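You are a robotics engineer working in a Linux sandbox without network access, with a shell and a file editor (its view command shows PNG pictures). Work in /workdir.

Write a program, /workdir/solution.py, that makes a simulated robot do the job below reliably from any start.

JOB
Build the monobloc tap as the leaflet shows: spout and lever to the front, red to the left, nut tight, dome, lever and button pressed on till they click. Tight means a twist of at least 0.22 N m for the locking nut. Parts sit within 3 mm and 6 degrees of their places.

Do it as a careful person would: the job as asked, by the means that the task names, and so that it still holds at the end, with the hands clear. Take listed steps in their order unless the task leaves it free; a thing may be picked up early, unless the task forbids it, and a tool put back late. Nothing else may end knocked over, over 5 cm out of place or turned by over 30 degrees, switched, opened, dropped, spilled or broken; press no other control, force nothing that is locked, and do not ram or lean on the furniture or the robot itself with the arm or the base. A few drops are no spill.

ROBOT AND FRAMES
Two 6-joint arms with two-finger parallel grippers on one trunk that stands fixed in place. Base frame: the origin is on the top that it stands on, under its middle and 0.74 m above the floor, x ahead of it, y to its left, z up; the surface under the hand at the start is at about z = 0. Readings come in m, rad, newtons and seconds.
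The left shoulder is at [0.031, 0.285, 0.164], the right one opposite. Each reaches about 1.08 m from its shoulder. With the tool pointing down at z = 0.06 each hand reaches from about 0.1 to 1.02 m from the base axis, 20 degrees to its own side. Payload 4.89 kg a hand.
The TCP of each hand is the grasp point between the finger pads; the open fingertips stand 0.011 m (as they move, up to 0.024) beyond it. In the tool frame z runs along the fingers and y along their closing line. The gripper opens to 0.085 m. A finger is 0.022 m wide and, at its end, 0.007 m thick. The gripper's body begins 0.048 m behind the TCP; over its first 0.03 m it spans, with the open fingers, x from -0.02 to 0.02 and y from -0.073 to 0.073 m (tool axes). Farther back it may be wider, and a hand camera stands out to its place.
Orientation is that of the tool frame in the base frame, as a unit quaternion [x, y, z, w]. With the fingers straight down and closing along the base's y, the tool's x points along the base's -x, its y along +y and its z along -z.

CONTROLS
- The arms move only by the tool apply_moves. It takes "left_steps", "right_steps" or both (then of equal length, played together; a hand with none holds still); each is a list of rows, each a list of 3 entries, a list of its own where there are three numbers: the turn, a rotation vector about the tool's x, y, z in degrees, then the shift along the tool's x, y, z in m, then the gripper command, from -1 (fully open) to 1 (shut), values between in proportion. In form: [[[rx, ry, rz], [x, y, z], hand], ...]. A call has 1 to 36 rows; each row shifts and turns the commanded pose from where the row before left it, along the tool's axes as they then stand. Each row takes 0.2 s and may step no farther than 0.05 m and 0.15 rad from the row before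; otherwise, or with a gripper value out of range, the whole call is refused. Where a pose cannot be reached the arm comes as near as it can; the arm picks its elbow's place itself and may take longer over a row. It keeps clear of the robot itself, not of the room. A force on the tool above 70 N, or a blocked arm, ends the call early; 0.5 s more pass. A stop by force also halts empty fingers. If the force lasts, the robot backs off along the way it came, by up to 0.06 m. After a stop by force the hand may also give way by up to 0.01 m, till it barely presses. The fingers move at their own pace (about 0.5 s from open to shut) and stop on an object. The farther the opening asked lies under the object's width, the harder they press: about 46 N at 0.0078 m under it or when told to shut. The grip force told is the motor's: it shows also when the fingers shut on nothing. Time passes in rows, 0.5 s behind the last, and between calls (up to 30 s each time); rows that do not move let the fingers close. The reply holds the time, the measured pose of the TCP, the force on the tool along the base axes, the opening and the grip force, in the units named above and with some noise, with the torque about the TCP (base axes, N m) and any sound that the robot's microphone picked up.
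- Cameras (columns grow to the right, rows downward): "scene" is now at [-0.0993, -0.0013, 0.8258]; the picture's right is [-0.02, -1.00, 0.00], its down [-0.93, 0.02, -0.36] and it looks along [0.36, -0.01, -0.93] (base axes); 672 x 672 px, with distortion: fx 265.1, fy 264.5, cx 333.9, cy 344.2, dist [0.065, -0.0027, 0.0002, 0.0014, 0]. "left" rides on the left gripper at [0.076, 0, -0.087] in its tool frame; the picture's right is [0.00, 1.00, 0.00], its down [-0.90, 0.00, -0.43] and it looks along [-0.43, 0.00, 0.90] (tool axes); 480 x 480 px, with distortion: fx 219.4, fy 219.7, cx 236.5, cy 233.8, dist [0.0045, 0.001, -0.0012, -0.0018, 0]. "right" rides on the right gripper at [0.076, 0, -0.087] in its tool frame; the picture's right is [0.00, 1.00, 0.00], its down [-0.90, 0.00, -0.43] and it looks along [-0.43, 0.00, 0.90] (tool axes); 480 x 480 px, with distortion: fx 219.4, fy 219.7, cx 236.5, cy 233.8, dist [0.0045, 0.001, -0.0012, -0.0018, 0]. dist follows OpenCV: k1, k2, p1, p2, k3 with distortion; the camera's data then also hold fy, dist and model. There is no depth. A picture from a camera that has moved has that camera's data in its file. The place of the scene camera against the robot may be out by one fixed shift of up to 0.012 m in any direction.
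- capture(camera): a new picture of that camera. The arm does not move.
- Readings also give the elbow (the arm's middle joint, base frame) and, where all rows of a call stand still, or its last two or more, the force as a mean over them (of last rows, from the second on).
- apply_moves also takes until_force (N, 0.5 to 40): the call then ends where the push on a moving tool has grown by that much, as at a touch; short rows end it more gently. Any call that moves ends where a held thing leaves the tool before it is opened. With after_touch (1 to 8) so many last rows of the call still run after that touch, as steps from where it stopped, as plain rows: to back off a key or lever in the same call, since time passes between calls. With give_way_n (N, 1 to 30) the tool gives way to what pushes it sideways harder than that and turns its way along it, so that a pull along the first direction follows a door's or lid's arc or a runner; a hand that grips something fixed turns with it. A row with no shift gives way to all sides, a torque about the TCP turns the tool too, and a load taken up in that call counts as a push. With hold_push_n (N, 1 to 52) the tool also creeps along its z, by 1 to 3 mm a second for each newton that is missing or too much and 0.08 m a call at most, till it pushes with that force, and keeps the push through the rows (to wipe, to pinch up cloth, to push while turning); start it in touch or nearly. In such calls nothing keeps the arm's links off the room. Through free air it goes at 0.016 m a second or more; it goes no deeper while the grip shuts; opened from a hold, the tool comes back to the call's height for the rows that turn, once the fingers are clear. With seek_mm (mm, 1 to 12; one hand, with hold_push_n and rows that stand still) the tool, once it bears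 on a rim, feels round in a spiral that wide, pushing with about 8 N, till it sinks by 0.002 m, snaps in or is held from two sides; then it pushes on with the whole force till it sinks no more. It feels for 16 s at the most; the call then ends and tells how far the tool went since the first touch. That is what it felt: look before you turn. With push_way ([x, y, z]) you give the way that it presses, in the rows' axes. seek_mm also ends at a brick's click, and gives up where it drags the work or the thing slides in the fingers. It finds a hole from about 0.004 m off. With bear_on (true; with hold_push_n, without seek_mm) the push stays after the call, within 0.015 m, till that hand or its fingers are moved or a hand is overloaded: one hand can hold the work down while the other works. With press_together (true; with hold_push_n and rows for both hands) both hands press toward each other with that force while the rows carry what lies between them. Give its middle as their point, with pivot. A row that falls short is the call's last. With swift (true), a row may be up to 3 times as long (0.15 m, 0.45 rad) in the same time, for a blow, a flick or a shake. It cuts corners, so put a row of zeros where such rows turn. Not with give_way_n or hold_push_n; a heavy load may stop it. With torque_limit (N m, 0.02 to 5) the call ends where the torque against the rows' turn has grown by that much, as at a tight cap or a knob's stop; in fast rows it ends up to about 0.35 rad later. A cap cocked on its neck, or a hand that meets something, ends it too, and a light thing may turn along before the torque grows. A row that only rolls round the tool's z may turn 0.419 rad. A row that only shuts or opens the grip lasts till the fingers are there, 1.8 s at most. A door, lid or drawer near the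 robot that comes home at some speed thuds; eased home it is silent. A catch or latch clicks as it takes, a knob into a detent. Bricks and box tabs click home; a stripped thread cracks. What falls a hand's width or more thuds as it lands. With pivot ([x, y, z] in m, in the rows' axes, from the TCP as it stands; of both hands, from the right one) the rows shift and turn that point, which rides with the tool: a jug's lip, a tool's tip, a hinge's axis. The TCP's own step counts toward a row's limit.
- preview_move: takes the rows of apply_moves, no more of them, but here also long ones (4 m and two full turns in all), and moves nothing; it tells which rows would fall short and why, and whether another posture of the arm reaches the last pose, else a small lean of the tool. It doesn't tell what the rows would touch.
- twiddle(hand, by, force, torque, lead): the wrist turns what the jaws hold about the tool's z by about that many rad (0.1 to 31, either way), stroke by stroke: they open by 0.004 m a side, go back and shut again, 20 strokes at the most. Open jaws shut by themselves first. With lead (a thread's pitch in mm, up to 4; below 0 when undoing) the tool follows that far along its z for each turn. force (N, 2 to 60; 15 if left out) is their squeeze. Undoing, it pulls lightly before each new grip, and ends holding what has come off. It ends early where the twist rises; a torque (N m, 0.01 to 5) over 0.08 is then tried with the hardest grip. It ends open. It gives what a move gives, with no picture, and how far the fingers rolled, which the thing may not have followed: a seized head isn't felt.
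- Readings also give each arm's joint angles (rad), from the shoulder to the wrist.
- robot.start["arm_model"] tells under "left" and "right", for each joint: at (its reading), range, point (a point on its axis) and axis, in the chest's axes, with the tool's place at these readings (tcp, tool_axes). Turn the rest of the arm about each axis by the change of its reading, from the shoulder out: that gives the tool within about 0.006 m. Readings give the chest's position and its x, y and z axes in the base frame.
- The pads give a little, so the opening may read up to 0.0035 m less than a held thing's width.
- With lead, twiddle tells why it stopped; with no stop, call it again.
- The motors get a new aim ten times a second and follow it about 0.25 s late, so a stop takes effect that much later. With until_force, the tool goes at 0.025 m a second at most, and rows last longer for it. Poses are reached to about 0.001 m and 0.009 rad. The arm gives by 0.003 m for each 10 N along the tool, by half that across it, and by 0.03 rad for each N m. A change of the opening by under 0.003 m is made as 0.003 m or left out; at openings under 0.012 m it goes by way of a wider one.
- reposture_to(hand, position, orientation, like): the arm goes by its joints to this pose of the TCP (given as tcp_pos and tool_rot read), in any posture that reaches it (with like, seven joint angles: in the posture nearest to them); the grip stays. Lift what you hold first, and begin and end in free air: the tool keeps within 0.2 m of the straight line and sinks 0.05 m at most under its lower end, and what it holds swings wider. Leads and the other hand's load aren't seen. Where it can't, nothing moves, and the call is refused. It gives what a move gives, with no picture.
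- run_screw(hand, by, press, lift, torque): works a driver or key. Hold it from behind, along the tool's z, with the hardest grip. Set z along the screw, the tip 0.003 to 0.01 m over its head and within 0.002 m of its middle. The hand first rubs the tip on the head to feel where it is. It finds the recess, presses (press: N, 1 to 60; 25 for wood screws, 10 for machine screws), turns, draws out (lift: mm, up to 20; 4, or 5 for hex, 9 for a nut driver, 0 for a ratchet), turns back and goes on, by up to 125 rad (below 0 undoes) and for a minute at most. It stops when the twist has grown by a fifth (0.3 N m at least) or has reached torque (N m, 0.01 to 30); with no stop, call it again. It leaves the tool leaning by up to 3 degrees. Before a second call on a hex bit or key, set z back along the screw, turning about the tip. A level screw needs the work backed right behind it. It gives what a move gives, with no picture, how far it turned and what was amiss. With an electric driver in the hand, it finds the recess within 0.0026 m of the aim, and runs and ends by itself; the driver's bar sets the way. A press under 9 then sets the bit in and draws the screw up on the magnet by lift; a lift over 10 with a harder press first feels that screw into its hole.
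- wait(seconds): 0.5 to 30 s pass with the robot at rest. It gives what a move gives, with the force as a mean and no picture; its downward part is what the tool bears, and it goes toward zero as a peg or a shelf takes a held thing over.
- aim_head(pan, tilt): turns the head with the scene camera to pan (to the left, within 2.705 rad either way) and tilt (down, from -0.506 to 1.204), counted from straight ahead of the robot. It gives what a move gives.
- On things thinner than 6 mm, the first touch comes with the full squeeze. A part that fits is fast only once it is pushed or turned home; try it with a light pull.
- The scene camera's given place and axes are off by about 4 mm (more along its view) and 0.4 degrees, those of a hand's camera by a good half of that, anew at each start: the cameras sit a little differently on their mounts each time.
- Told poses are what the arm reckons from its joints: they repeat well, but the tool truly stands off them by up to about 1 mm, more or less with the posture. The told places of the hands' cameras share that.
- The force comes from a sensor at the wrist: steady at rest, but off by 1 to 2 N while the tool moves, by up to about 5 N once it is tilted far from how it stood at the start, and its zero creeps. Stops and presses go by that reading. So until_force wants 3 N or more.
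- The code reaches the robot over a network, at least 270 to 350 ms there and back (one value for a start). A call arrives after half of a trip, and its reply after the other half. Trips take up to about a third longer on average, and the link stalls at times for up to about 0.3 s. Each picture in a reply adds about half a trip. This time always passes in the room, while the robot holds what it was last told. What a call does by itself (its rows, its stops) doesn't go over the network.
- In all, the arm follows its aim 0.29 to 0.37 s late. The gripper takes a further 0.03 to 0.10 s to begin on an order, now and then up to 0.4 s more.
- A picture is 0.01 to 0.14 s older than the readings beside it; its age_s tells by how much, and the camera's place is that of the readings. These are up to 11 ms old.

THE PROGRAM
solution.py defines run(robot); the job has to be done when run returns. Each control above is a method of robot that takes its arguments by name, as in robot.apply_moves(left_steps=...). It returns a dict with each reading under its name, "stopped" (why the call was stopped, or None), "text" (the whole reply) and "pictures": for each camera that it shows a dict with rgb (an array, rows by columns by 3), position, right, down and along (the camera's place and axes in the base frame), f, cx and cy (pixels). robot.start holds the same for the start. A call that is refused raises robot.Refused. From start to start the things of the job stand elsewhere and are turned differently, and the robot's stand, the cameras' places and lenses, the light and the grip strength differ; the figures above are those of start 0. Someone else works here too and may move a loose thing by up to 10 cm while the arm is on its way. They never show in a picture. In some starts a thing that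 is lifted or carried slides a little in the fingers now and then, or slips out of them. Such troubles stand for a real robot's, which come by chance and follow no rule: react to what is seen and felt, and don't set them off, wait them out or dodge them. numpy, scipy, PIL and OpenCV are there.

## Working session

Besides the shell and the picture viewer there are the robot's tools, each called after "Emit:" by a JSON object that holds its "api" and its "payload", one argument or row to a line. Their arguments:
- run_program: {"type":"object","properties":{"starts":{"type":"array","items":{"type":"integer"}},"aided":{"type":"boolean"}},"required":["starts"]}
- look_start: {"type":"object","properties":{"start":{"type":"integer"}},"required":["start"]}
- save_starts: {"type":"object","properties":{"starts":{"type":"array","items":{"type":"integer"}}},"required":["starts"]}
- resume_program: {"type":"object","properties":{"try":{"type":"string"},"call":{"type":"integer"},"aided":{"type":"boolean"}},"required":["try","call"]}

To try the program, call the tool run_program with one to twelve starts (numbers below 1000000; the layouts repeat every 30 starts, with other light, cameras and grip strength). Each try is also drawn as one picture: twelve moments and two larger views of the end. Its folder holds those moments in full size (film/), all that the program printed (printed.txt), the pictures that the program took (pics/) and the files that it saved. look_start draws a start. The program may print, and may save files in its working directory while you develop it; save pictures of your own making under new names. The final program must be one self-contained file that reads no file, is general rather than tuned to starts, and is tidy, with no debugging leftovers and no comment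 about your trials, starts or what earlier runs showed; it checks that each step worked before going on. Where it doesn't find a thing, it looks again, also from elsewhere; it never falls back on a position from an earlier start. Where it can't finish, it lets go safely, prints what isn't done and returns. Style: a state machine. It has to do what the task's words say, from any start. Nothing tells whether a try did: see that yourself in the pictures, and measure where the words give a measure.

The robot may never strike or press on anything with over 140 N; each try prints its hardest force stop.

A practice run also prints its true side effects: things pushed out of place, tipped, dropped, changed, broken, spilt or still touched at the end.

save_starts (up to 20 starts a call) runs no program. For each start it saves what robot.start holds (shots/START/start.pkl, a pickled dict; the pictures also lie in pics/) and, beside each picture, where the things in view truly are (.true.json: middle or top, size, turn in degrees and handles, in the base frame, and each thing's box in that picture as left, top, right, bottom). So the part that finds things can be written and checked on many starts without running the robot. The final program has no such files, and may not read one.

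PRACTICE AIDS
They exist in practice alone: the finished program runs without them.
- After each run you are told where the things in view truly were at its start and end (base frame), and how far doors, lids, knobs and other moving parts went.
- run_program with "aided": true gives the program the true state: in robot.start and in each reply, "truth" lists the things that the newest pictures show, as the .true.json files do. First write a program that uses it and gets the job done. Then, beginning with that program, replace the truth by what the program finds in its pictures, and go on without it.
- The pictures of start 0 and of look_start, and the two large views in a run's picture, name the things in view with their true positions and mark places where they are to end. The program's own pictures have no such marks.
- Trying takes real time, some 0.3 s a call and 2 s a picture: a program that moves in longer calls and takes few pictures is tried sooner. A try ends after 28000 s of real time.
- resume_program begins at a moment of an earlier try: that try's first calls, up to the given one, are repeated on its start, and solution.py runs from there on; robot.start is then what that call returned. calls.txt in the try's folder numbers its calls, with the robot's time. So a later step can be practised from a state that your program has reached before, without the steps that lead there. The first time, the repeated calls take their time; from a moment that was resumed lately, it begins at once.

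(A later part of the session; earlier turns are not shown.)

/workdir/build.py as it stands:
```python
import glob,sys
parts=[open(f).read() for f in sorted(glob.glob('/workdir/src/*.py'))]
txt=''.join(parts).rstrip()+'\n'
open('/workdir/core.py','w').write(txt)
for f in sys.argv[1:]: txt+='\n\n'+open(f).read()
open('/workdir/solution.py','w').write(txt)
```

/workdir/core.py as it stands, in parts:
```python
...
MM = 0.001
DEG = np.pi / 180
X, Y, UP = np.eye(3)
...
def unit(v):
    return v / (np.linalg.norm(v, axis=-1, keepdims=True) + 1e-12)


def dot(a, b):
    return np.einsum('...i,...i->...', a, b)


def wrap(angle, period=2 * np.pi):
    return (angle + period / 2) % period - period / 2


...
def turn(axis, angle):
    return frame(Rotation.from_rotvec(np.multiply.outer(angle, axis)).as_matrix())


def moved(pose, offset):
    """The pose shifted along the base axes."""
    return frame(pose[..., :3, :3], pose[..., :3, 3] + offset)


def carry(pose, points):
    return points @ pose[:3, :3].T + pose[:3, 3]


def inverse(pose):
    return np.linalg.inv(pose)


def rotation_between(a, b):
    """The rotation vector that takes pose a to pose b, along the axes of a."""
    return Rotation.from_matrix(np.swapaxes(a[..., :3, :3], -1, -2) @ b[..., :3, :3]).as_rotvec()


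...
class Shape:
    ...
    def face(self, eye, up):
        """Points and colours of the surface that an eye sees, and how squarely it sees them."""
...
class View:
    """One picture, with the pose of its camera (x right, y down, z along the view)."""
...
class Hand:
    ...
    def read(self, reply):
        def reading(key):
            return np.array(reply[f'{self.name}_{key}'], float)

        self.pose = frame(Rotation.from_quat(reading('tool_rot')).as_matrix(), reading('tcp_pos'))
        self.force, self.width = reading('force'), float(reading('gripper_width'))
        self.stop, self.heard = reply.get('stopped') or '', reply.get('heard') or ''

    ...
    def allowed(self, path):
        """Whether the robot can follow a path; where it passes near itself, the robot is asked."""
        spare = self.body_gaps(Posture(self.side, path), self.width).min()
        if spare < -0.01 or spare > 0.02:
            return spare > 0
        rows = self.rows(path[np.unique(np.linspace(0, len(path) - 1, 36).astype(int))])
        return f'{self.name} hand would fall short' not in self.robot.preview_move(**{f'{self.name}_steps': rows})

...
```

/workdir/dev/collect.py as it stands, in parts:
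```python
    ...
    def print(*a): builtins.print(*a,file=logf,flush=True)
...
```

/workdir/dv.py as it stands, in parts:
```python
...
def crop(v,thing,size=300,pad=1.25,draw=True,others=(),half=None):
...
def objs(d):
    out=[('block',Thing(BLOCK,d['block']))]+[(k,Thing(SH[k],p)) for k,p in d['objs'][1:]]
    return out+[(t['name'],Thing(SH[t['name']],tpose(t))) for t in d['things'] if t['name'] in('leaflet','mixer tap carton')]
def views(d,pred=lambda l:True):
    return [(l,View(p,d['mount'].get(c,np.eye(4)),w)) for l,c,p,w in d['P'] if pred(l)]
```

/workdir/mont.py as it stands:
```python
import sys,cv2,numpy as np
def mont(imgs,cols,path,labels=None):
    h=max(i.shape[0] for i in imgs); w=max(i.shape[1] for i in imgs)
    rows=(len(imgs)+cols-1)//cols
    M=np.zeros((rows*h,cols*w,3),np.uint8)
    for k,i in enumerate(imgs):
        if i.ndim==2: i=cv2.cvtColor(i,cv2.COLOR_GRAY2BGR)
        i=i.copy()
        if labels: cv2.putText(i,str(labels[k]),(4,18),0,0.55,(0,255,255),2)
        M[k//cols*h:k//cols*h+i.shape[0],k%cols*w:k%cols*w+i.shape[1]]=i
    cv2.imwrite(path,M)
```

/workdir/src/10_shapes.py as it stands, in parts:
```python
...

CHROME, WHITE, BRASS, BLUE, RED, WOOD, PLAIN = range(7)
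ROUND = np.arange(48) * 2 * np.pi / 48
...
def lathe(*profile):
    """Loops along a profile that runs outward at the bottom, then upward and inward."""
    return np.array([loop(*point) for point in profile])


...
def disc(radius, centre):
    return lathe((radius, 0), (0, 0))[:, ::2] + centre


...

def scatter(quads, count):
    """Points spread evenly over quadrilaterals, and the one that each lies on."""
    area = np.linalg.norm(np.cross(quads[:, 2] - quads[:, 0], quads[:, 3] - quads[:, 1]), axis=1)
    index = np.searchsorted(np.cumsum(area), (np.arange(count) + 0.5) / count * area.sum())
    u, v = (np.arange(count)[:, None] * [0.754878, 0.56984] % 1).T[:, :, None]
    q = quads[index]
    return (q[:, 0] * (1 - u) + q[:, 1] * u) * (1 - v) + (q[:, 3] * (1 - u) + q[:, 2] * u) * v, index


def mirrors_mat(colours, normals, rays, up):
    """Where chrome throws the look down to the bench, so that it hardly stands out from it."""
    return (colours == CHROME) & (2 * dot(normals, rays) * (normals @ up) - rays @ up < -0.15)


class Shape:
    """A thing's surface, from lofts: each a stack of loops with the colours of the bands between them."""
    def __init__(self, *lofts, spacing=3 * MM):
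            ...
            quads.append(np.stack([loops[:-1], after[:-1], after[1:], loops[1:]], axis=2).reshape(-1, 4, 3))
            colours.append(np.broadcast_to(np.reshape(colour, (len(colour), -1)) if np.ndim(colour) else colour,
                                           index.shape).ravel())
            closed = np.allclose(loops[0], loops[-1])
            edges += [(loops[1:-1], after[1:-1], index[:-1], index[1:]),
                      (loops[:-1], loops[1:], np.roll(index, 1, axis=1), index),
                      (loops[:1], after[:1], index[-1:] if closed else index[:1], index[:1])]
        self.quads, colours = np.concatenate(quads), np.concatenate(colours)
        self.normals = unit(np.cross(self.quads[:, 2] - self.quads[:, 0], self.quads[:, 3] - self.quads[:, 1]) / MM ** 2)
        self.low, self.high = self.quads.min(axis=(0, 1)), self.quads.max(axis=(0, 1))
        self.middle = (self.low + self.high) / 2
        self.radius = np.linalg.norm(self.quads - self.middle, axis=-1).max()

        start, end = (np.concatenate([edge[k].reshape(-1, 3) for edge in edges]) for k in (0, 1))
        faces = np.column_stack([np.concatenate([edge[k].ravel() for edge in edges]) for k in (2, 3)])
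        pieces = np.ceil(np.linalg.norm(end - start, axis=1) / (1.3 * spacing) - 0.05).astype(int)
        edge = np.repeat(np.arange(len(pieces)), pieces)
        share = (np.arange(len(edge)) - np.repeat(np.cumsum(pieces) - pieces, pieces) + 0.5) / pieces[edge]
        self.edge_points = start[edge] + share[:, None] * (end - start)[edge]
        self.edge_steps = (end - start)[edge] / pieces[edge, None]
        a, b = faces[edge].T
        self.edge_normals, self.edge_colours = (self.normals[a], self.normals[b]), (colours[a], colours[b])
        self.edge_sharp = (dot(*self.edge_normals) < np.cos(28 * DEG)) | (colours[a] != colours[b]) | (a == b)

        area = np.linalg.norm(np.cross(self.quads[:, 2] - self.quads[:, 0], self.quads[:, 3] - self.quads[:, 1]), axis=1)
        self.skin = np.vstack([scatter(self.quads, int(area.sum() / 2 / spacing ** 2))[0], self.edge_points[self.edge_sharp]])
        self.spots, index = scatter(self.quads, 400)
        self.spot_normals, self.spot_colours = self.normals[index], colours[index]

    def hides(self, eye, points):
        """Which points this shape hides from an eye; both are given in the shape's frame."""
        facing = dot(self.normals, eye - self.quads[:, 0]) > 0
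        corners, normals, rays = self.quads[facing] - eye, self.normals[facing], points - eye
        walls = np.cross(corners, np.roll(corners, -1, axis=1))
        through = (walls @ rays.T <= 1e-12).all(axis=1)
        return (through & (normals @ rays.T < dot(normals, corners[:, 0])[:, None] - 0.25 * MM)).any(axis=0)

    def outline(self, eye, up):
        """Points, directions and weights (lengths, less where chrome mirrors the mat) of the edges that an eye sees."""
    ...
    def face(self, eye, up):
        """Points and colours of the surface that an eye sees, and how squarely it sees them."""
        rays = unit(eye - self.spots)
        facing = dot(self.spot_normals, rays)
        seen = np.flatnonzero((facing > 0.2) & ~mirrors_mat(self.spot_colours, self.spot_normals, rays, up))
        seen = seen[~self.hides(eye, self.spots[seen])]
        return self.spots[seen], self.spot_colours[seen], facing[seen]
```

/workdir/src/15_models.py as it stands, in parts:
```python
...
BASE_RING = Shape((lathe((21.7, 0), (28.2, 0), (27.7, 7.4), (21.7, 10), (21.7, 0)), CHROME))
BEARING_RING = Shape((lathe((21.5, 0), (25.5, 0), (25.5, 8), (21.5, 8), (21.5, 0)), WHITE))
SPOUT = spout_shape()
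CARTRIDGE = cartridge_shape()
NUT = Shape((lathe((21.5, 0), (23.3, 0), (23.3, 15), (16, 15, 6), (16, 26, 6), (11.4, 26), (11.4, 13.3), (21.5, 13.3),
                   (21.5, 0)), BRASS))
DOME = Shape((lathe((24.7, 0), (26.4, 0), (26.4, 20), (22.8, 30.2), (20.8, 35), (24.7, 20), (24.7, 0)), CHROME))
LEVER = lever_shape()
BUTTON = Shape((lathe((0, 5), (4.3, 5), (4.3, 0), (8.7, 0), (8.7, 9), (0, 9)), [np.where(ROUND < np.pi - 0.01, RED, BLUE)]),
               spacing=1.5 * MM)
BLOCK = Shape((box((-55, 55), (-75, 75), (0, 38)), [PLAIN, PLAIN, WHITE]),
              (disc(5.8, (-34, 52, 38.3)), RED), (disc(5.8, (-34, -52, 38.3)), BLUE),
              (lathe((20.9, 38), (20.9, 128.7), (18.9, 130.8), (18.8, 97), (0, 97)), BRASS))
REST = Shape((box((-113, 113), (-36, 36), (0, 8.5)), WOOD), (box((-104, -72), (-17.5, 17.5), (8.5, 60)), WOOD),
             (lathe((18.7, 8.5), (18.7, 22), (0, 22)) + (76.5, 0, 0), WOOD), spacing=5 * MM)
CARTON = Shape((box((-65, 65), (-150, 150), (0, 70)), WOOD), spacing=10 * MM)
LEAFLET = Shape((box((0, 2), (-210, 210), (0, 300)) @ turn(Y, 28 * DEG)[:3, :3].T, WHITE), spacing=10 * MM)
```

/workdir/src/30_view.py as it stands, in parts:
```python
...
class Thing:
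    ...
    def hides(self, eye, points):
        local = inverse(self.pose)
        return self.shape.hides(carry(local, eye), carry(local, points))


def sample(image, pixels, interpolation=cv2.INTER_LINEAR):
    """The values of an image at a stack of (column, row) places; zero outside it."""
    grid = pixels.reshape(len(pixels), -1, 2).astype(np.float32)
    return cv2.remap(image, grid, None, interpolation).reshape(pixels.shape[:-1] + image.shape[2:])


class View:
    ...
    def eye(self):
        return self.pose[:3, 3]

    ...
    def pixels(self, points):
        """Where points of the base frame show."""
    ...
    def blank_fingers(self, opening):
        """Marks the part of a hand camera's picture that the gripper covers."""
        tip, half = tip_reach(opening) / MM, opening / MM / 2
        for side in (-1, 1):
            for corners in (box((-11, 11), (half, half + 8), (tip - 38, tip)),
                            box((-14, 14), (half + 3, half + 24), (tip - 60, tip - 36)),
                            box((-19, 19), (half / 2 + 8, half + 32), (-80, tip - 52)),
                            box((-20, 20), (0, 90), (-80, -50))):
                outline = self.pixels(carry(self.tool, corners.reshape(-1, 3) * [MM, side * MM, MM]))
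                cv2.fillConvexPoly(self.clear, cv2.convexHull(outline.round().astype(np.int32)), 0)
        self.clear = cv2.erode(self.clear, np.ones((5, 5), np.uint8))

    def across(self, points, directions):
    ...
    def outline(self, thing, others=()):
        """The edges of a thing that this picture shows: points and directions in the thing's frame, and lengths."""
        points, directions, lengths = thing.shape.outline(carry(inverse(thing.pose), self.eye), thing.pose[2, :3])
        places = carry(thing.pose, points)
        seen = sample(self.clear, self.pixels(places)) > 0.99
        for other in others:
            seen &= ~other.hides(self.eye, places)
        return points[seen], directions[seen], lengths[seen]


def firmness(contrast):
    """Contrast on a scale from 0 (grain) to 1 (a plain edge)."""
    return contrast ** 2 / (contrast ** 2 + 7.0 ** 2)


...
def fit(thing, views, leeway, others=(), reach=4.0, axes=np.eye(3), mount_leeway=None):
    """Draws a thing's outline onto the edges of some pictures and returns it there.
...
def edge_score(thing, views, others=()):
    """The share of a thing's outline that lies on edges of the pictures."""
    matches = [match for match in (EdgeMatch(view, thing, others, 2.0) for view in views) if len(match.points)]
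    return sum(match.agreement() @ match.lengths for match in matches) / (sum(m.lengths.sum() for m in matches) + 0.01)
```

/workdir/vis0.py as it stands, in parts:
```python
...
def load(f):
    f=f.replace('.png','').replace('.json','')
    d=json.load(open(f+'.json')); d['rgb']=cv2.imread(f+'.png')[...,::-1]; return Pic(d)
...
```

View /workdir/v/a.png

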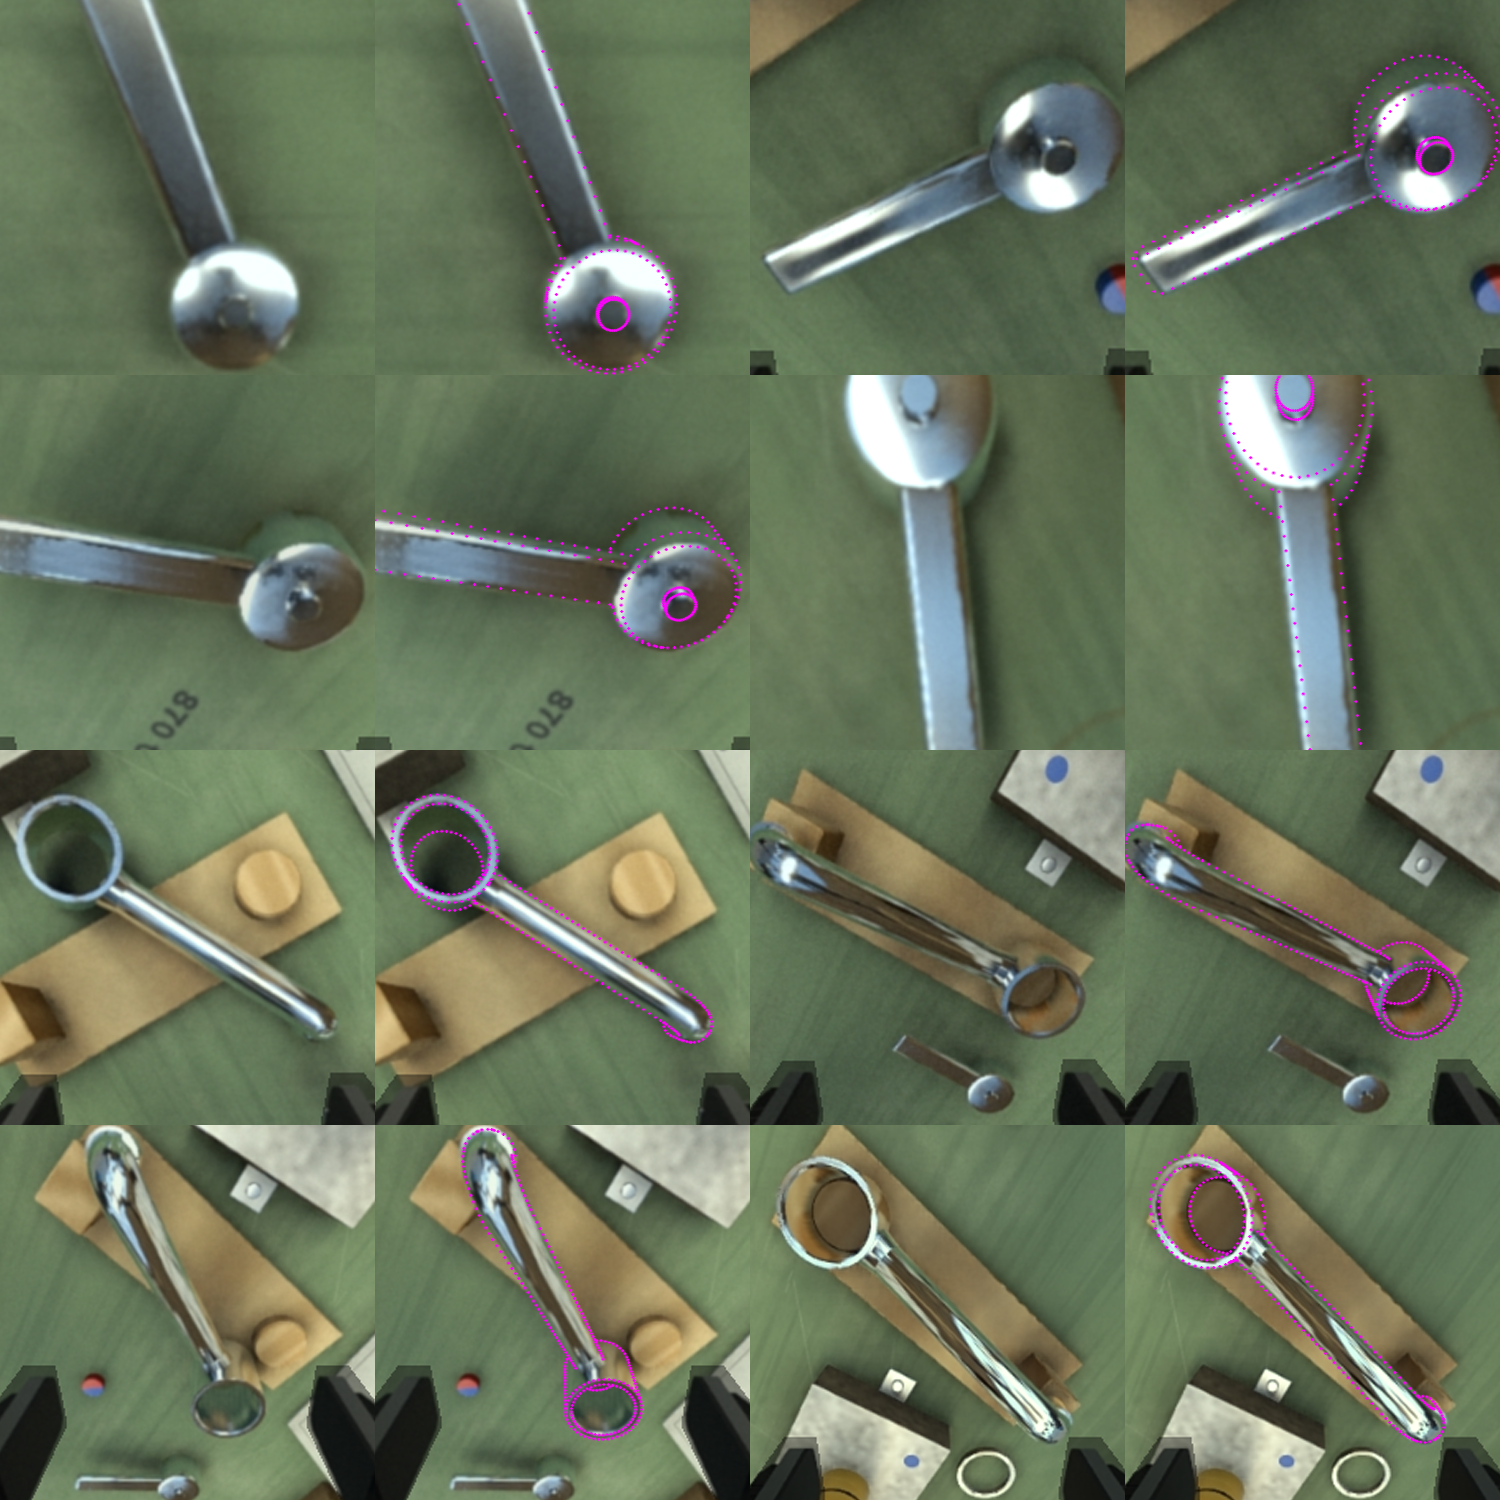

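```bash
cd /workdir && python3 - <<'E'
s=open('/workdir/src/30_view.py').read()
s=s.replace("""    grid = pixels.reshape(len(pixels), -1, 2).astype(np.float32)
    return cv2.remap(image, grid, None, interpolation).reshape(pixels.shape[:-1] + image.shape[2:])
""","""    count = pixels.size // 2
    grid = np.zeros((count // 256 + 1, 256, 2), np.float32)
    grid.reshape(-1, 2)[:count] = pixels.reshape(-1, 2)
    values = cv2.remap(image, grid, None, interpolation).reshape(grid.size // 2, -1)
    return values[:count].reshape(pixels.shape[:-1] + image.shape[2:])
""")
open('/workdir/src/30_view.py','w').write(s)
s=open('/workdir/src/15_models.py').read()
s=s.replace("(22.8, 30.2), (20.8, 35), (24.7, 20)","(23.6, 30), (21.6, 34.6), (20, 35), (24.7, 20)")
open('/workdir/src/15_models.py','w').write(s)
E
python3 build.py dev/collect.py; cat > dev/colstat.py <<'E'
import sys; sys.path.insert(0,'/workdir')
from dv import *
D=pickle.load(open('set2.pkl','rb'))
S={k:[] for k in range(8)}; rng=np.random.default_rng(0)
for run,d in D.items():
    O=objs(d); moved_=run.endswith(('10','15','27'))
    for l,v in views(d,lambda l:l!='scene'):
        for k,th in O:
            if k=='leaflet' or np.linalg.norm(th.middle-v.eye)>.4 or (moved_ and k!='block'): continue
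            p,c,f=th.shape.face(carry(inverse(th.pose),v.eye),th.pose[2,:3]); P=carry(th.pose,p); uv=v.pixels(P); ok=(sample(v.clear,uv)>.99)&(f>.5)
            for _,o in O:
                if o is not th: ok&=~o.hides(v.eye,P)
            col=sample(v.rgb,uv)
            for cc in range(7): S[cc].append(col[ok&(c==cc)])
        P=np.c_[rng.uniform(.15,.5,300),rng.uniform(-.5,.5,300),np.zeros(300)]; uv=v.pixels(P); ok=(sample(v.clear,uv)>.99)&(P[:,0]>.2)
        for _,o in O: ok&=~o.hides(v.eye,P)
        S[7].append(sample(v.rgb,uv)[ok])
names='chrome white brass blue red wood plain mat'.split(); cols=[(255,255,0),(255,255,255),(0,200,255),(255,80,0),(0,0,255),(40,90,160),(128,0,128),(0,255,0)]
A=np.zeros((600,600,3),np.uint8); B=A.copy()
for k in (0,5,2,3,4,1,7):
    c=np.vstack(S[k])+8; c=c[rng.permutation(len(c))[:2500]]; a=np.log(c[:,0]/c[:,1]); b=np.log(c[:,2]/c[:,1]); L=np.log(c.mean(1)/98)
    print(names[k],len(c),*[np.percentile(x,[2,10,50,90,98]).round(2) for x in (a,b,L)])
    for x,y,z in zip(a,b,L):
        cv2.circle(A,(int(250+x*300),int(250-y*250)),1,cols[k],-1); cv2.circle(B,(int(300+z*250),int(300-(x+y)*250)),1,cols[k],-1)
cv2.line(A,(250,0),(250,600),(90,90,90));cv2.line(A,(0,250),(600,250),(90,90,90));cv2.line(B,(300,0),(300,600),(90,90,90));cv2.line(B,(0,300),(600,300),(90,90,90))
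mont([A,B],2,'v/c.png',['x=log R/G  y=log B/G','x=logL y=a+b'])
pickle.dump(S,open('col.pkl','wb'))
E
python3 dev/colstat.py
```

```text
chrome 2500 [-0.24 -0.2  -0.09  0.06  0.13] [-0.33 -0.26 -0.03  0.1   0.14] [-0.65 -0.41  0.27  0.81  0.95]
wood 2500 [-0.07  0.07  0.11  0.15  0.2 ] [-0.5  -0.4  -0.34 -0.3  -0.2 ] [-0.68 -0.37  0.01  0.29  0.43]
brass 2500 [-0.07 -0.01  0.15  0.25  0.37] [-1.63 -1.22 -0.84 -0.57 -0.33] [-1.21 -0.8  -0.1   0.57  0.75]
blue 2500 [-0.64 -0.57 -0.32  0.19  0.43] [-0.09  0.14  0.35  0.51  0.57] [-1.1  -0.86 -0.1   0.17  0.29]
red 2500 [0.19 0.4  0.74 1.08 1.2 ] [-0.35 -0.24 -0.08  0.26  0.41] [-1.01 -0.39  0.01  0.21  0.32]
white 2500 [-0.12 -0.09 -0.05 -0.03 -0.01] [-0.26 -0.17 -0.1  -0.07 -0.02] [-0.47 -0.14  0.5   0.73  0.82]
mat 2500 [-0.2  -0.19 -0.17 -0.14 -0.09] [-0.32 -0.3  -0.28 -0.25 -0.22] [-0.39 -0.16  0.02  0.15  0.27]
```

View /workdir/v/c.png

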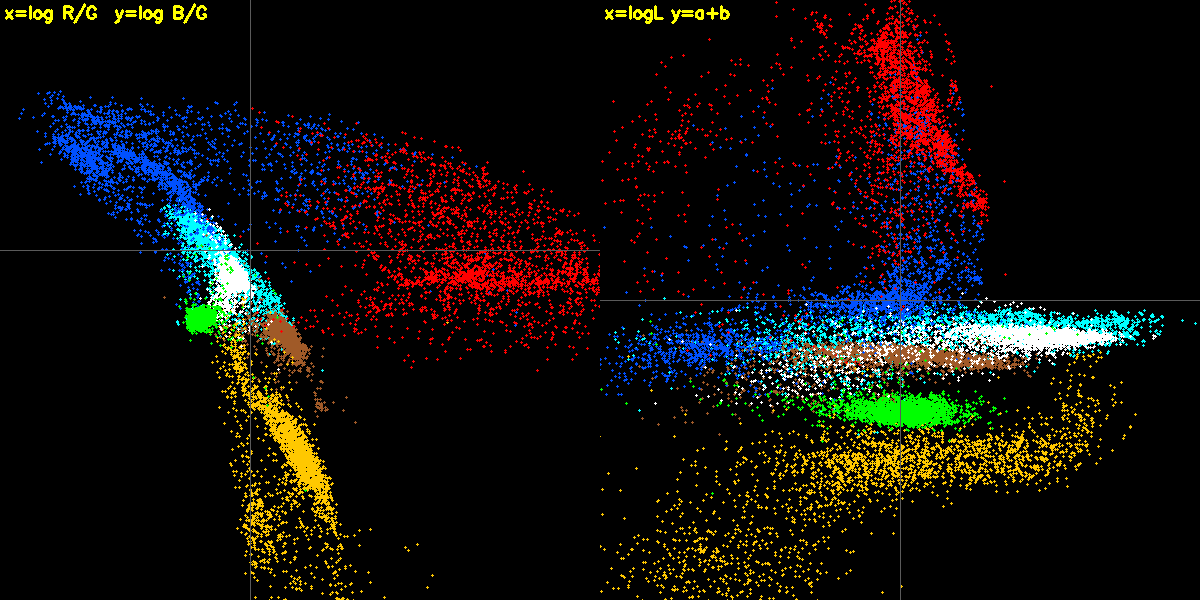

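```bash
cd /workdir && python3 - <<'E'
s=open('/workdir/src/10_shapes.py').read()
s=s.replace('''def scatter(quads, count):
    """Points spread evenly over quadrilaterals, and the one that each lies on."""
    area = np.linalg.norm(np.cross(quads[:, 2] - quads[:, 0], quads[:, 3] - quads[:, 1]), axis=1)
    index = np.searchsorted(np.cumsum(area), (np.arange(count) + 0.5) / count * area.sum())
''','''def evenly(weights, count):
    """So many indices, each as often as its weight deserves."""
    return np.searchsorted(np.cumsum(weights), (np.arange(count) + 0.5) / count * weights.sum())


def scatter(quads, areas, count):
    """Points spread evenly over quadrilaterals, and the one that each lies on."""
    index = evenly(areas, count)
''')
s=s.replace("""        self.normals = unit(np.cross(self.quads[:, 2] - self.quads[:, 0], self.quads[:, 3] - self.quads[:, 1]) / MM ** 2)
""","""        spans = np.cross(self.quads[:, 2] - self.quads[:, 0], self.quads[:, 3] - self.quads[:, 1]) / 2
        self.normals, areas = unit(spans / MM ** 2), np.linalg.norm(spans, axis=1)
""")
a=s.index("        area = np.linalg.norm(np.cross(self.quads"); b=s.index("    def hides")
s=s[:a]+"""        inner = scatter(self.quads, areas, int(areas.sum() / spacing ** 2))[0]
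        self.skin = np.vstack([inner, self.edge_points[self.edge_sharp]])
        colour_share = np.bincount(colours, areas)[colours] / areas.sum()
        self.spots, index = scatter(self.quads, areas / np.minimum(colour_share, 0.05), 500)
        self.spot_normals, self.spot_colours = self.normals[index], colours[index]

"""+s[b:]
s=s.replace("""        seen = np.flatnonzero((facing > 0.2) & ~mirrors_mat(self.spot_colours, self.spot_normals, rays, up))
""","""        telling = (self.spot_colours != PLAIN) & ~mirrors_mat(self.spot_colours, self.spot_normals, rays, up)
        seen = np.flatnonzero((facing > 0.2) & telling)
""")
s=s.replace("CHROME, WHITE, BRASS, BLUE, RED, WOOD, PLAIN = range(7)","CHROME, WHITE, BRASS, BLUE, RED, WOOD, MAT, PLAIN = range(8)")
open('/workdir/src/10_shapes.py','w').write(s)

s=open('/workdir/src/30_view.py').read()
s=s.replace("""        local = inverse(self.pose)
        return self.shape.hides(carry(local, eye), carry(local, points))
""","""        rays = unit(points - eye)
        near = np.linalg.norm(np.cross(rays, self.middle - eye), axis=1) < self.shape.radius
        if near.any():
            local = inverse(self.pose)
            near[near] = self.shape.hides(carry(local, eye), carry(local, points[near]))
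        return near
""")
s=s.replace('''        points, directions, lengths = thing.shape.outline(carry(inverse(thing.pose), self.eye), thing.pose[2, :3])
        places = carry(thing.pose, points)
        seen = sample(self.clear, self.pixels(places)) > 0.99
        for other in others:
            seen &= ~other.hides(self.eye, places)
        return points[seen], directions[seen], lengths[seen]
''','''        points, directions, lengths = thing.shape.outline(carry(inverse(thing.pose), self.eye), thing.pose[2, :3])
        seen = self.shows(carry(thing.pose, points), others)
        return points[seen], directions[seen], lengths[seen]

    def shows(self, points, others=()):
        """Which points are in the picture and hidden by none of some things."""
        seen = sample(self.clear, self.pixels(points)) > 0.99
        for other in others:
            seen[seen] = ~other.hides(self.eye, points[seen])
        return seen
''')
s=s.replace('''                outline = self.pixels(carry(self.tool, corners.reshape(-1, 3) * [MM, side * MM, MM]))
                cv2.fillConvexPoly(self.clear, cv2.convexHull(outline.round().astype(np.int32)), 0)
        self.clear = cv2.erode(self.clear, np.ones((5, 5), np.uint8))
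''','''                self.blank(carry(self.tool, corners.reshape(-1, 3) * [MM, side * MM, MM]))
        self.clear = cv2.erode(self.clear, np.ones((5, 5), np.uint8))

    def blank(self, points):
        """Leaves out what lies behind the hull of some points."""
        ahead = points[(points - self.eye) @ self.pose[:3, 2] > 0.01]
        if len(ahead) > 2:
            cv2.fillConvexPoly(self.clear, cv2.convexHull(self.pixels(ahead).round().astype(np.int32)), 0)
''')
open('/workdir/src/30_view.py','w').write(s)
E
cat > src/35_search.py <<'E'
# ---------------------------------------------------------------- finding things

def ramp(value, zero, one):
    return np.clip((value - zero) / (one - zero), 0, 1)


def colour_likeness(rgb):
    """How well pixels that are balanced on the mat agree with each colour, along a new first axis."""
    red, green, blue = np.moveaxis(np.log(np.maximum(rgb, 0) + 8), -1, 0)
    warm, cool, light = red - green, blue - green, (red + green + blue) / 3 - np.log(98)
    likeness = {
        MAT: ramp(np.hypot(warm + 0.165, cool + 0.275), 0.11, 0.06) * ramp(light, -0.7, -0.45) * ramp(light, 0.5, 0.35),
        WHITE: ramp(np.hypot(warm + 0.055, cool + 0.11), 0.15, 0.07) * ramp(light, -0.6, -0.2),
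        WOOD: ramp(np.hypot(warm - 0.14, cool + 0.36), 0.19, 0.11),
        BRASS: ramp(cool, -0.38, -0.5) * ramp(warm, -0.14, -0.06) * ramp(warm, 0.55, 0.4),
        BLUE: ramp(cool, 0.08, 0.22) * ramp(cool - warm, 0.15, 0.4),
        RED: ramp(warm, 0.1, 0.35) * ramp(warm + cool, -0.05, 0.15),
        CHROME: ramp(warm + cool, -0.4, -0.3) * ramp(np.abs(cool + 0.08), 0.38, 0.26) * ramp(warm, 0.3, 0.18)}
    return np.array([likeness[colour] for colour in sorted(likeness)])


def colour_score(thing, views, others=()):
    """How well the pictures show a thing's colours where they belong; each colour counts alike."""
    hits, counts = np.zeros(MAT), np.zeros(MAT)
    for view in views:
        points, colours, weights = thing.shape.face(carry(inverse(thing.pose), view.eye), thing.pose[2, :3])
        places = carry(thing.pose, points)
        weights = weights * view.shows(places, others)
        likeness = colour_likeness(sample(view.rgb, view.pixels(places)))[colours, np.arange(len(colours))]
        hits, counts = hits + np.bincount(colours, weights * likeness, MAT), counts + np.bincount(colours, weights, MAT)
    trust = np.minimum(counts, 4)
    return (trust @ (hits / (counts + 1e-9)) + 0.25) / (trust.sum() + 0.5)


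def score(thing, views, others=()):
    """From 0 to 1, how well the pictures bear out that a thing is where it is said to be."""
    return edge_score(thing, views, others) * (0.25 + 0.75 * colour_score(thing, views, others))


def share_in_view(thing, view, others=()):
    return view.shows(carry(thing.pose, thing.shape.spots[::10]), others).mean()


class Overhead:
    """A picture redrawn as if its camera looked straight down, as maps of colours and of edges by their direction."""

    FOCUS, HALF, DIRECTIONS = 250, 360, 8

    def __init__(self, view):
        self.eye = view.eye
        steps = (np.arange(2 * self.HALF) - self.HALF) / self.FOCUS
        pixels = view.pixels(self.eye + np.stack(np.broadcast_arrays(steps, steps[:, None], -1), axis=-1))
        rgb, clear = sample(view.rgb, pixels), sample(view.clear, pixels) > 0.99
        dx, dy = (cv2.Scharr(rgb, -1, *axis, scale=1 / 32) for axis in ((1, 0), (0, 1)))
        lopsided, skew = dot(dx, dx) - dot(dy, dy), 2 * dot(dx, dy)
        contrast = np.sqrt(np.hypot(lopsided, skew))
        strength = firmness(contrast * np.minimum(1, 2.5 * contrast / (cv2.dilate(contrast, np.ones((3, 3))) + 1) - 1.3).clip(0))
        direction = np.arctan2(skew, lopsided) / 2
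        edges = [strength * ramp(np.abs(wrap(direction - k * np.pi / self.DIRECTIONS, np.pi)), 32 * DEG, 15 * DEG)
                 for k in range(self.DIRECTIONS)]
        self.seeds = [(np.argwhere((edge > 0.4) & clear)[:, ::-1] - self.HALF) / self.FOCUS for edge in edges]
        self.maps = np.array([np.where(clear, cv2.dilate(layer.astype(np.float32), np.ones((2, 2))), 0.2)
                              for layer in (*edges, *colour_likeness(rgb))], np.float32)

    def read(self, layers, points, places):
        """The maps' values at some points of a pattern, for each of the places that it is shifted to."""
        gain = self.FOCUS / (self.eye[2] - points[:, 2])
        column, row = (np.clip((places[:, k, None] + points[:, k] - self.eye[k]) * gain + self.HALF + 1,
                               0, 2 * self.HALF - 1).astype(int) for k in (0, 1))
        return self.maps[layers, row, column]

    def proposals(self, shape, stance, yaws, allowed):
        """(merit, pose) for where a shape's look from above turns up, in one stance turned by each yaw."""
        above = carry(inverse(stance), carry(stance, shape.middle) + 1.5 * UP)
        rim, directions, lengths = shape.outline(above, stance[2, :3])
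        rim, directions = (part[evenly(lengths, 48)] for part in (rim, directions))
        spots, colours, _ = shape.face(above, stance[2, :3])
        spots, colours = (part[evenly(1 / np.bincount(colours)[colours] ** 0.5, 24 * bool(len(colours)))]
                          for part in (spots, colours))
        found = []
        for pose in turn(UP, yaws) @ stance:
            edge, along = carry(pose, rim), directions @ pose[:3, :3].T
            if edge[:, 2].max() > self.eye[2] - 0.03:
                break
            layers = np.rint(np.arctan2(along[:, 0], -along[:, 1]) / np.pi * self.DIRECTIONS).astype(int) % self.DIRECTIONS
            places = np.vstack([self.eye[:2] + self.seeds[layers[k]] * (self.eye[2] - edge[k, 2]) - edge[k, :2]
                                for k in (2, 15, 28, 41)])
            places = places[allowed(places + carry(pose, shape.middle)[:2])]
            merit = self.read(layers[::4], edge[::4], places).mean(axis=1)
            places = places[np.argsort(-merit)[:400 if len(yaws) > 1 else 4000]]
            paint = self.read(colours + self.DIRECTIONS, carry(pose, spots), places)
            merit = self.read(layers, edge, places).mean(axis=1) * (0.25 + 0.75 * (paint.sum(axis=1) + 1) / (len(spots) + 1))
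            for _ in range(3 if len(yaws) > 1 else 8):
                if len(merit) and merit.max() > 0.2:
                    best = merit.argmax()
                    found.append((merit[best], moved(pose, [*places[best], 0])))
                    merit[np.abs(places - places[best]).max(axis=1) < 0.012] = 0
        return found


@dataclass
class Stance:
    """A way for a shape to lie: its pose over the origin, how often its looks repeat with yaw, and how loosely it is known."""
    pose: np.ndarray
    repeats: int = 1
    loose: bool = False


def lying(shape, axis=Y, angle=0.0, floor=0.0, **more):
    """The stance of a shape that is tipped about an axis and set down on a floor."""
    pose = turn(axis, angle * DEG)
    return Stance(moved(pose, UP * (floor - carry(pose, shape.quads.reshape(-1, 3))[:, 2].min())), **more)


ON_FLOOR = np.array([5 * MM, 5 * MM, 0.2 * MM, 0.1 * DEG, 0.1 * DEG, 8 * DEG])
LOOSE = np.array([5 * MM, 5 * MM, 3 * MM, 6 * DEG, 6 * DEG, 8 * DEG])


def search(shape, stances, views, overheads, allowed, others=(), tries=8):
    """(score, thing) for the likeliest places of a shape in some pictures, the best first."""
    proposals = []
    for stance, overhead in itertools.product(stances, overheads):
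        span = np.ptp(carry(stance.pose, shape.spots)[:, :2], axis=0).max()
        count = int(np.pi * span / (3.5 * MM) / stance.repeats) + 1
        yaws = np.arange(min(count, 120)) * 2 * np.pi / stance.repeats / min(count, 120)
        proposals += [(*proposal, stance) for proposal in overhead.proposals(shape, stance.pose, yaws, allowed)]
    tried, found = [], []
    for _, pose, stance in sorted(proposals, key=lambda proposal: -proposal[0]):
        thing = Thing(shape, pose)
        rivals = [(other, kind) for other, kind in tried if np.linalg.norm(other.middle - thing.middle) < 0.012]
        if len(rivals) > 3 or any(kind is stance and np.linalg.norm(rotation_between(other.pose, pose)) < 14 * DEG
                                  for other, kind in rivals):
            continue
        useful = [view for view in views if share_in_view(thing, view, others) > 0.55]
        if useful:
            tried.append((thing, stance))
            thing = fit(thing, useful, LOOSE if stance.loose else ON_FLOOR, others, reach=3.0)
            found.append((score(thing, useful, others), thing))
        if len(tried) >= tries:
            break
    return sorted(found, key=lambda entry: -entry[0])


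E
python3 build.py dev/collect.py; cat > dev/tsearch.py <<'E'
import sys; sys.path.insert(0,'/workdir')
from dv import *
D=pickle.load(open('set2.pkl','rb'))
anyw=lambda xy:(xy[:,0]>-0.05)&(xy[:,0]<0.8)&(np.abs(xy[:,1])<0.75)
ST={'block':(BLOCK,[lying(BLOCK)]),'leaflet':(LEAFLET,[lying(LEAFLET)]),'mixer tap carton':(CARTON,[lying(CARTON,repeats=2)]),'spout rest':(REST,[lying(REST)]),
'chrome base ring':(BASE_RING,[lying(BASE_RING,repeats=999)]),'bearing ring':(BEARING_RING,[lying(BEARING_RING,repeats=999)]),'chrome dome':(DOME,[lying(DOME,repeats=999)]),
'locking nut':(NUT,[lying(NUT,repeats=6)]),'tap cartridge':(CARTRIDGE,[lying(CARTRIDGE)]),'red and blue button':(BUTTON,[lying(BUTTON)]),'tap lever':(LEVER,[lying(LEVER)]),
'swivel spout':(SPOUT,[lying(SPOUT,floor=.0085),lying(SPOUT,Y,-20,loose=True)])}
for run,d in list(D.items())[:int(sys.argv[1])]:
    t0=time.time(); V=[v for l,v in views(d,lambda l:l in('survey',))]; OH=[Overhead(v) for v in V]; O=objs(d); s=run[9:]+' %.1f'%(time.time()-t0)
    for k,(sh,st) in ST.items():
        t0=time.time()
        if k=='chrome base ring':
            for v in V:
                for kk,o in O:
                    if kk in('leaflet','mixer tap carton'): v.blank(carry(o.pose,o.shape.skin[::5]))
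            OH=[Overhead(v) for v in V]
        F=search(sh,st,V,OH,anyw,[o for kk,o in O if kk=='block' and k!='block'])
        tr=[o for kk,o in O if kk==k]
        err=[min([np.linalg.norm(t.middle-o.middle) for o in tr]+[9]) for _,t in F]
        good=[(sc,e,t) for (sc,t),e in zip(F,err) if e<.015]; bad=[sc for (sc,_),e in zip(F,err) if e>=.015]
        s+=' | %s %s/%.2f %.1fs'%(k.split()[-1][:4],'%.2f(%.0f)'%(good[0][0],good[0][1]/MM) if good else 'NONE',max(bad+[0]),time.time()-t0)
    print(s)
E
python3 dev/tsearch.py 4
```

```text
start0 1.0 | bloc 0.65(1)/0.16 3.3s | leaf NONE/0.17 2.5s | cart 0.37(1)/0.28 2.5s | rest 0.42(1)/0.34 2.7s | ring 0.76(1)/0.56 1.0s | ring 0.87(1)/0.34 0.2s | dome 0.37(3)/0.56 0.2s | nut 0.65(1)/0.01 0.4s | cart 0.44(1)/0.05 0.6s | butt 0.50(0)/0.09 0.3s | leve 0.57(1)/0.37 1.3s | spou 0.55(1)/0.43 3.1s
start1 0.8 | bloc 0.72(0)/0.11 3.2s | leaf NONE/0.19 2.8s | cart 0.38(1)/0.29 3.0s | rest 0.42(0)/0.32 3.1s | ring 0.65(0)/0.51 1.0s | ring 0.88(1)/0.23 0.2s | dome 0.57(2)/0.61 0.2s | nut 0.69(0)/0.06 0.5s | cart 0.44(1)/0.06 0.9s | butt 0.57(1)/0.18 0.4s | leve 0.69(0)/0.32 1.3s | spou 0.52(1)/0.38 3.7s
start3 0.9 | bloc 0.65(1)/0.12 4.0s | leaf NONE/0.20 3.0s | cart 0.38(1)/0.34 2.9s | rest 0.56(1)/0.35 2.5s | ring 0.56(1)/0.59 1.0s | ring 0.75(1)/0.35 0.2s | dome 0.60(1)/0.25 0.3s | nut 0.47(1)/0.03 0.3s | cart 0.51(1)/0.09 0.9s | butt 0.59(1)/0.11 0.4s | leve 0.60(1)/0.42 1.7s | spou 0.53(1)/0.33 3.3s
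start10 0.6 | bloc 0.77(0)/0.20 2.5s | leaf 0.80(2)/0.21 2.1s | cart 0.47(0)/0.35 2.2s | rest 0.48(0)/0.37 2.7s | ring 0.72(1)/0.65 0.9s | ring 0.72(0)/0.26 0.2s | dome NONE/0.54 0.3s | nut 0.63(0)/0.07 0.3s | cart 0.56(1)/0.00 0.7s | butt 0.52(1)/0.13 0.4s | leve 0.61(1)/0.28 1.7s | spou 0.56(1)/0.40 4.0s
```

```bash
cd /workdir && python3 - <<'E'
from dv import *
np.set_printoptions(precision=0,suppress=True,linewidth=220)
D=pickle.load(open('set2.pkl','rb'))
ims=[];print('r    ',np.arange(16,29,.75))
for run,d in D.items():
    th=dict(objs(d))['chrome dome']
    if run.endswith('27'): continue
    for l,v in views(d,lambda l:l=='chrome_dome')[1:]:
        off=np.degrees(np.arccos(unit(v.eye-th.middle)[2]))
        r=np.arange(16,29,.75)*MM; a=np.arange(0,360,5)*DEG
        P=th.pose[:3,3]+np.stack(np.broadcast_arrays(r[:,None]*np.cos(a),r[:,None]*np.sin(a),.035),-1)
        if off<8: print(round(off),'   ',sample(v.rgb,v.pixels(P),cv2.INTER_CUBIC).mean((1,2)))
    for l,v in views(d,lambda l:l=='survey')[:2]:
        if len(ims)<12: ims.append(crop(v,th,160,1.2,draw=False))
# side views of parts from the block pictures
for run,d in list(D.items()):
    for k,th in objs(d):
        if k in('chrome dome','tap cartridge','tap lever'):
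            for l,v in views(d,lambda l:l not in('scene','survey')):
                e=v.eye-th.middle
                if unit(e)[2]<.68 and np.linalg.norm(e)<.235 and share_in_view(th,v)>.97 and len(ims)<32: ims.append(crop(v,th,160,1.3,draw=False))
mont(ims,8,'v/c.png')
E
```

```text
r     [16. 17. 18. 18. 19. 20. 20. 21. 22. 23. 24. 24. 25. 26. 26. 27. 28. 29.]
1     [ 39.  40.  42.  55. 120. 169. 146. 114.  94.  86.  83.  79.  73.  71.  71.  72.  74.  76.]
0     [ 36.  38.  39.  68. 147. 199. 168. 117.  98.  91.  89.  82.  70.  66.  68.  70.  72.  73.]
2     [ 40.  42.  43.  65. 140. 194. 174. 119.  94.  86.  84.  79.  72.  70.  72.  73.  75.  77.]
```

View /workdir/v/c.png

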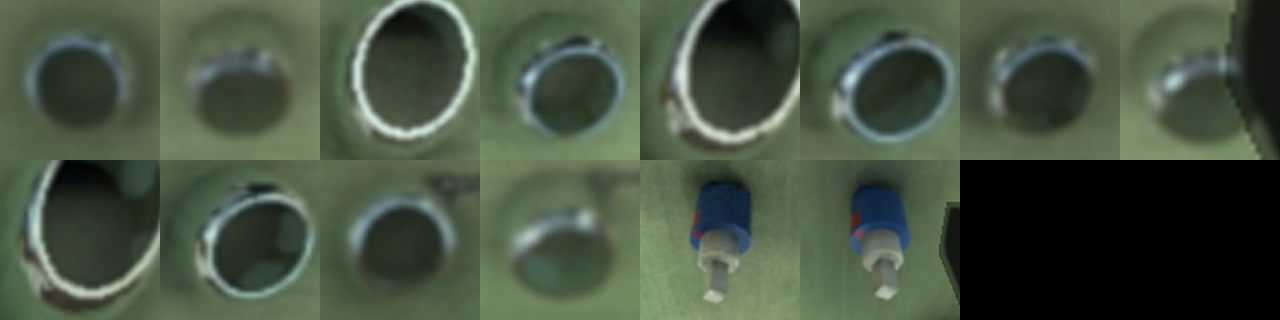

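```bash
cd /workdir && python3 - <<'E'
s=open('/workdir/src/10_shapes.py').read()
s=s.replace("CHROME, WHITE, BRASS, BLUE, RED, WOOD, MAT, PLAIN = range(8)","CHROME, WHITE, BRASS, BLUE, RED, WOOD, DARK, MAT, PLAIN = range(9)")
open('/workdir/src/10_shapes.py','w').write(s)
s=open('/workdir/src/15_models.py').read()
a=s.index("DOME = "); b=s.index("LEVER = ")
s=s[:a]+"""DOME = Shape((lathe((24.7, 0), (26.4, 0), (26.4, 20), (23.6, 30), (21, 35), (18.9, 35), (24.7, 20), (24.7, 0)), CHROME),
             (disc(24.7, (0, 0, 0)), DARK))
"""+s[b:]
open('/workdir/src/15_models.py','w').write(s)
s=open('/workdir/src/35_search.py').read()
s=s.replace("""        BRASS: ramp(cool""","""        DARK: ramp(light, -0.25, -0.5),
        BRASS: ramp(cool""")
s=s.replace("others=(), tries=8):","others=(), tries=8, share=0.55):").replace("share_in_view(thing, view, others) > 0.55]","share_in_view(thing, view, others) > share]")
open('/workdir/src/35_search.py','w').write(s)
s=open('/workdir/dev/tsearch.py').read()
s=s.replace("F=search(sh,st,V,OH,anyw,[o for kk,o in O if kk=='block' and k!='block'])","""if k in('leaflet','mixer tap carton'):
            SV=[View(pickle.load(open('shots/%s/start.pkl'%run.split('start')[1],'rb'))['pictures']['scene'])]
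            F=search(sh,st,V+SV,OH[::2]+[Overhead(SV[0])],anyw,share=.3)
        else: F=search(sh,st,V,OH,anyw,[o for kk,o in O if kk=='block' and k!='block'])""").replace("' | %s %s/%.2f %.1fs'","' | %s %s/%.2f%.0s'")
open('/workdir/dev/tsearch.py','w').write(s)
E
python3 build.py dev/collect.py; python3 dev/tsearch.py 11; python3 - <<'E'
import pickle,numpy as np
z=[pickle.load(open(f'/workdir/shots/{s}/start.pkl','rb')) for s in range(40)]
for k in('left','right'):
    p=np.array([o[k+'_tcp_pos'] for o in z]); print(p.min(0),p.max(0))
E
```

```text
start0 1.0 | bloc 0.65(1)/0.16 | leaf 0.65(2)/0.44 | cart 0.42(11)/0.20 | rest 0.42(1)/0.34 | ring 0.76(1)/0.56 | ring 0.87(1)/0.34 | dome 0.41(1)/0.39 | nut 0.65(1)/0.01 | cart 0.44(1)/0.05 | butt 0.50(0)/0.09 | leve 0.57(1)/0.37 | spou 0.55(1)/0.43
start1 0.6 | bloc 0.72(0)/0.11 | leaf 0.47(15)/0.19 | cart 0.30(13)/0.26 | rest 0.42(0)/0.32 | ring 0.65(0)/0.51 | ring 0.88(1)/0.23 | dome 0.52(1)/0.39 | nut 0.69(0)/0.06 | cart 0.44(1)/0.06 | butt 0.57(1)/0.18 | leve 0.69(0)/0.32 | spou 0.52(1)/0.38
start3 0.6 | bloc 0.65(1)/0.12 | leaf 0.62(8)/0.45 | cart 0.39(2)/0.17 | rest 0.56(1)/0.35 | ring 0.56(1)/0.59 | ring 0.75(1)/0.35 | dome 0.55(0)/0.22 | nut 0.47(1)/0.03 | cart 0.51(1)/0.09 | butt 0.59(1)/0.11 | leve 0.60(1)/0.42 | spou 0.53(1)/0.33
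start10 0.8 | bloc 0.77(0)/0.20 | leaf 0.68(2)/0.57 | cart 0.37(1)/0.29 | rest 0.48(0)/0.37 | ring 0.72(1)/0.65 | ring 0.72(0)/0.26 | dome 0.43(1)/0.30 | nut 0.63(0)/0.07 | cart 0.56(1)/0.00 | butt 0.52(1)/0.13 | leve 0.61(1)/0.28 | spou 0.56(1)/0.40
start12 0.7 | bloc 0.71(1)/0.19 | leaf 0.46(12)/0.32 | cart 0.32(1)/0.15 | rest 0.48(0)/0.31 | ring 0.77(1)/0.58 | ring 0.74(1)/0.59 | dome 0.61(2)/0.31 | nut 0.70(1)/0.02 | cart 0.63(0)/0.14 | butt 0.57(0)/0.17 | leve 0.62(0)/0.42 | spou 0.66(1)/0.57
start15 0.6 | bloc 0.66(0)/0.10 | leaf 0.51(8)/0.31 | cart 0.29(1)/0.26 | rest 0.59(0)/0.33 | ring 0.73(1)/0.57 | ring 0.75(1)/0.38 | dome 0.39(0)/0.35 | nut 0.48(1)/0.02 | cart 0.59(1)/0.11 | butt 0.53(1)/0.14 | leve 0.66(0)/0.45 | spou 0.64(1)/0.46
start18 0.7 | bloc 0.76(1)/0.20 | leaf 0.55(12)/0.43 | cart 0.47(1)/0.34 | rest 0.49(0)/0.35 | ring 0.72(0)/0.57 | ring 0.82(0)/0.27 | dome 0.54(1)/0.32 | nut 0.73(1)/0.02 | cart 0.58(1)/0.11 | butt 0.63(1)/0.15 | leve 0.68(1)/0.37 | spou 0.65(1)/0.53
start21 0.7 | bloc 0.75(0)/0.20 | leaf 0.51(13)/0.40 | cart 0.38(2)/0.21 | rest 0.52(0)/0.41 | ring 0.81(0)/0.52 | ring 0.72(1)/0.56 | dome 0.66(1)/0.33 | nut 0.58(0)/0.06 | cart 0.51(0)/0.11 | butt 0.60(1)/0.11 | leve 0.75(1)/0.53 | spou 0.70(1)/0.45
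start27 0.8 | bloc 0.68(0)/0.18 | leaf NONE/0.46 | cart NONE/0.31 | rest 0.39(1)/0.28 | ring 0.70(1)/0.57 | ring 0.81(0)/0.29 | dome 0.53(1)/0.34 | nut 0.64(1)/0.02 | cart 0.50(1)/0.05 | butt 0.55(1)/0.06 | leve 0.50(1)/0.36 | spou 0.50(2)/0.52
start29 0.8 | bloc 0.78(0)/0.15 | leaf NONE/0.51 | cart NONE/0.24 | rest 0.47(0)/0.37 | ring 0.74(1)/0.60 | ring 0.76(1)/0.25 | dome 0.55(1)/0.26 | nut 0.70(1)/0.05 | cart 0.54(0)/0.09 | butt 0.59(0)/0.14 | leve 0.64(1)/0.37 | spou 0.62(1)/0.50
start5 0.7 | bloc 0.74(0)/0.19 | leaf 0.61(10)/0.42 | cart 0.26(10)/0.14 | rest 0.45(1)/0.29 | ring 0.74(0)/0.66 | ring 0.73(1)/0.33 | dome 0.53(0)/0.26 | nut 0.58(0)/0.04 | cart 0.54(0)/0.08 | butt 0.52(1)/0.15 | leve 0.65(1)/0.40 | spou 0.61(2)/0.44
[0.4511 0.0782 0.3002] [0.6486 0.5423 0.4049]
[ 0.3885 -0.4338  0.298 ] [0.6405 0.0017 0.4017]
```

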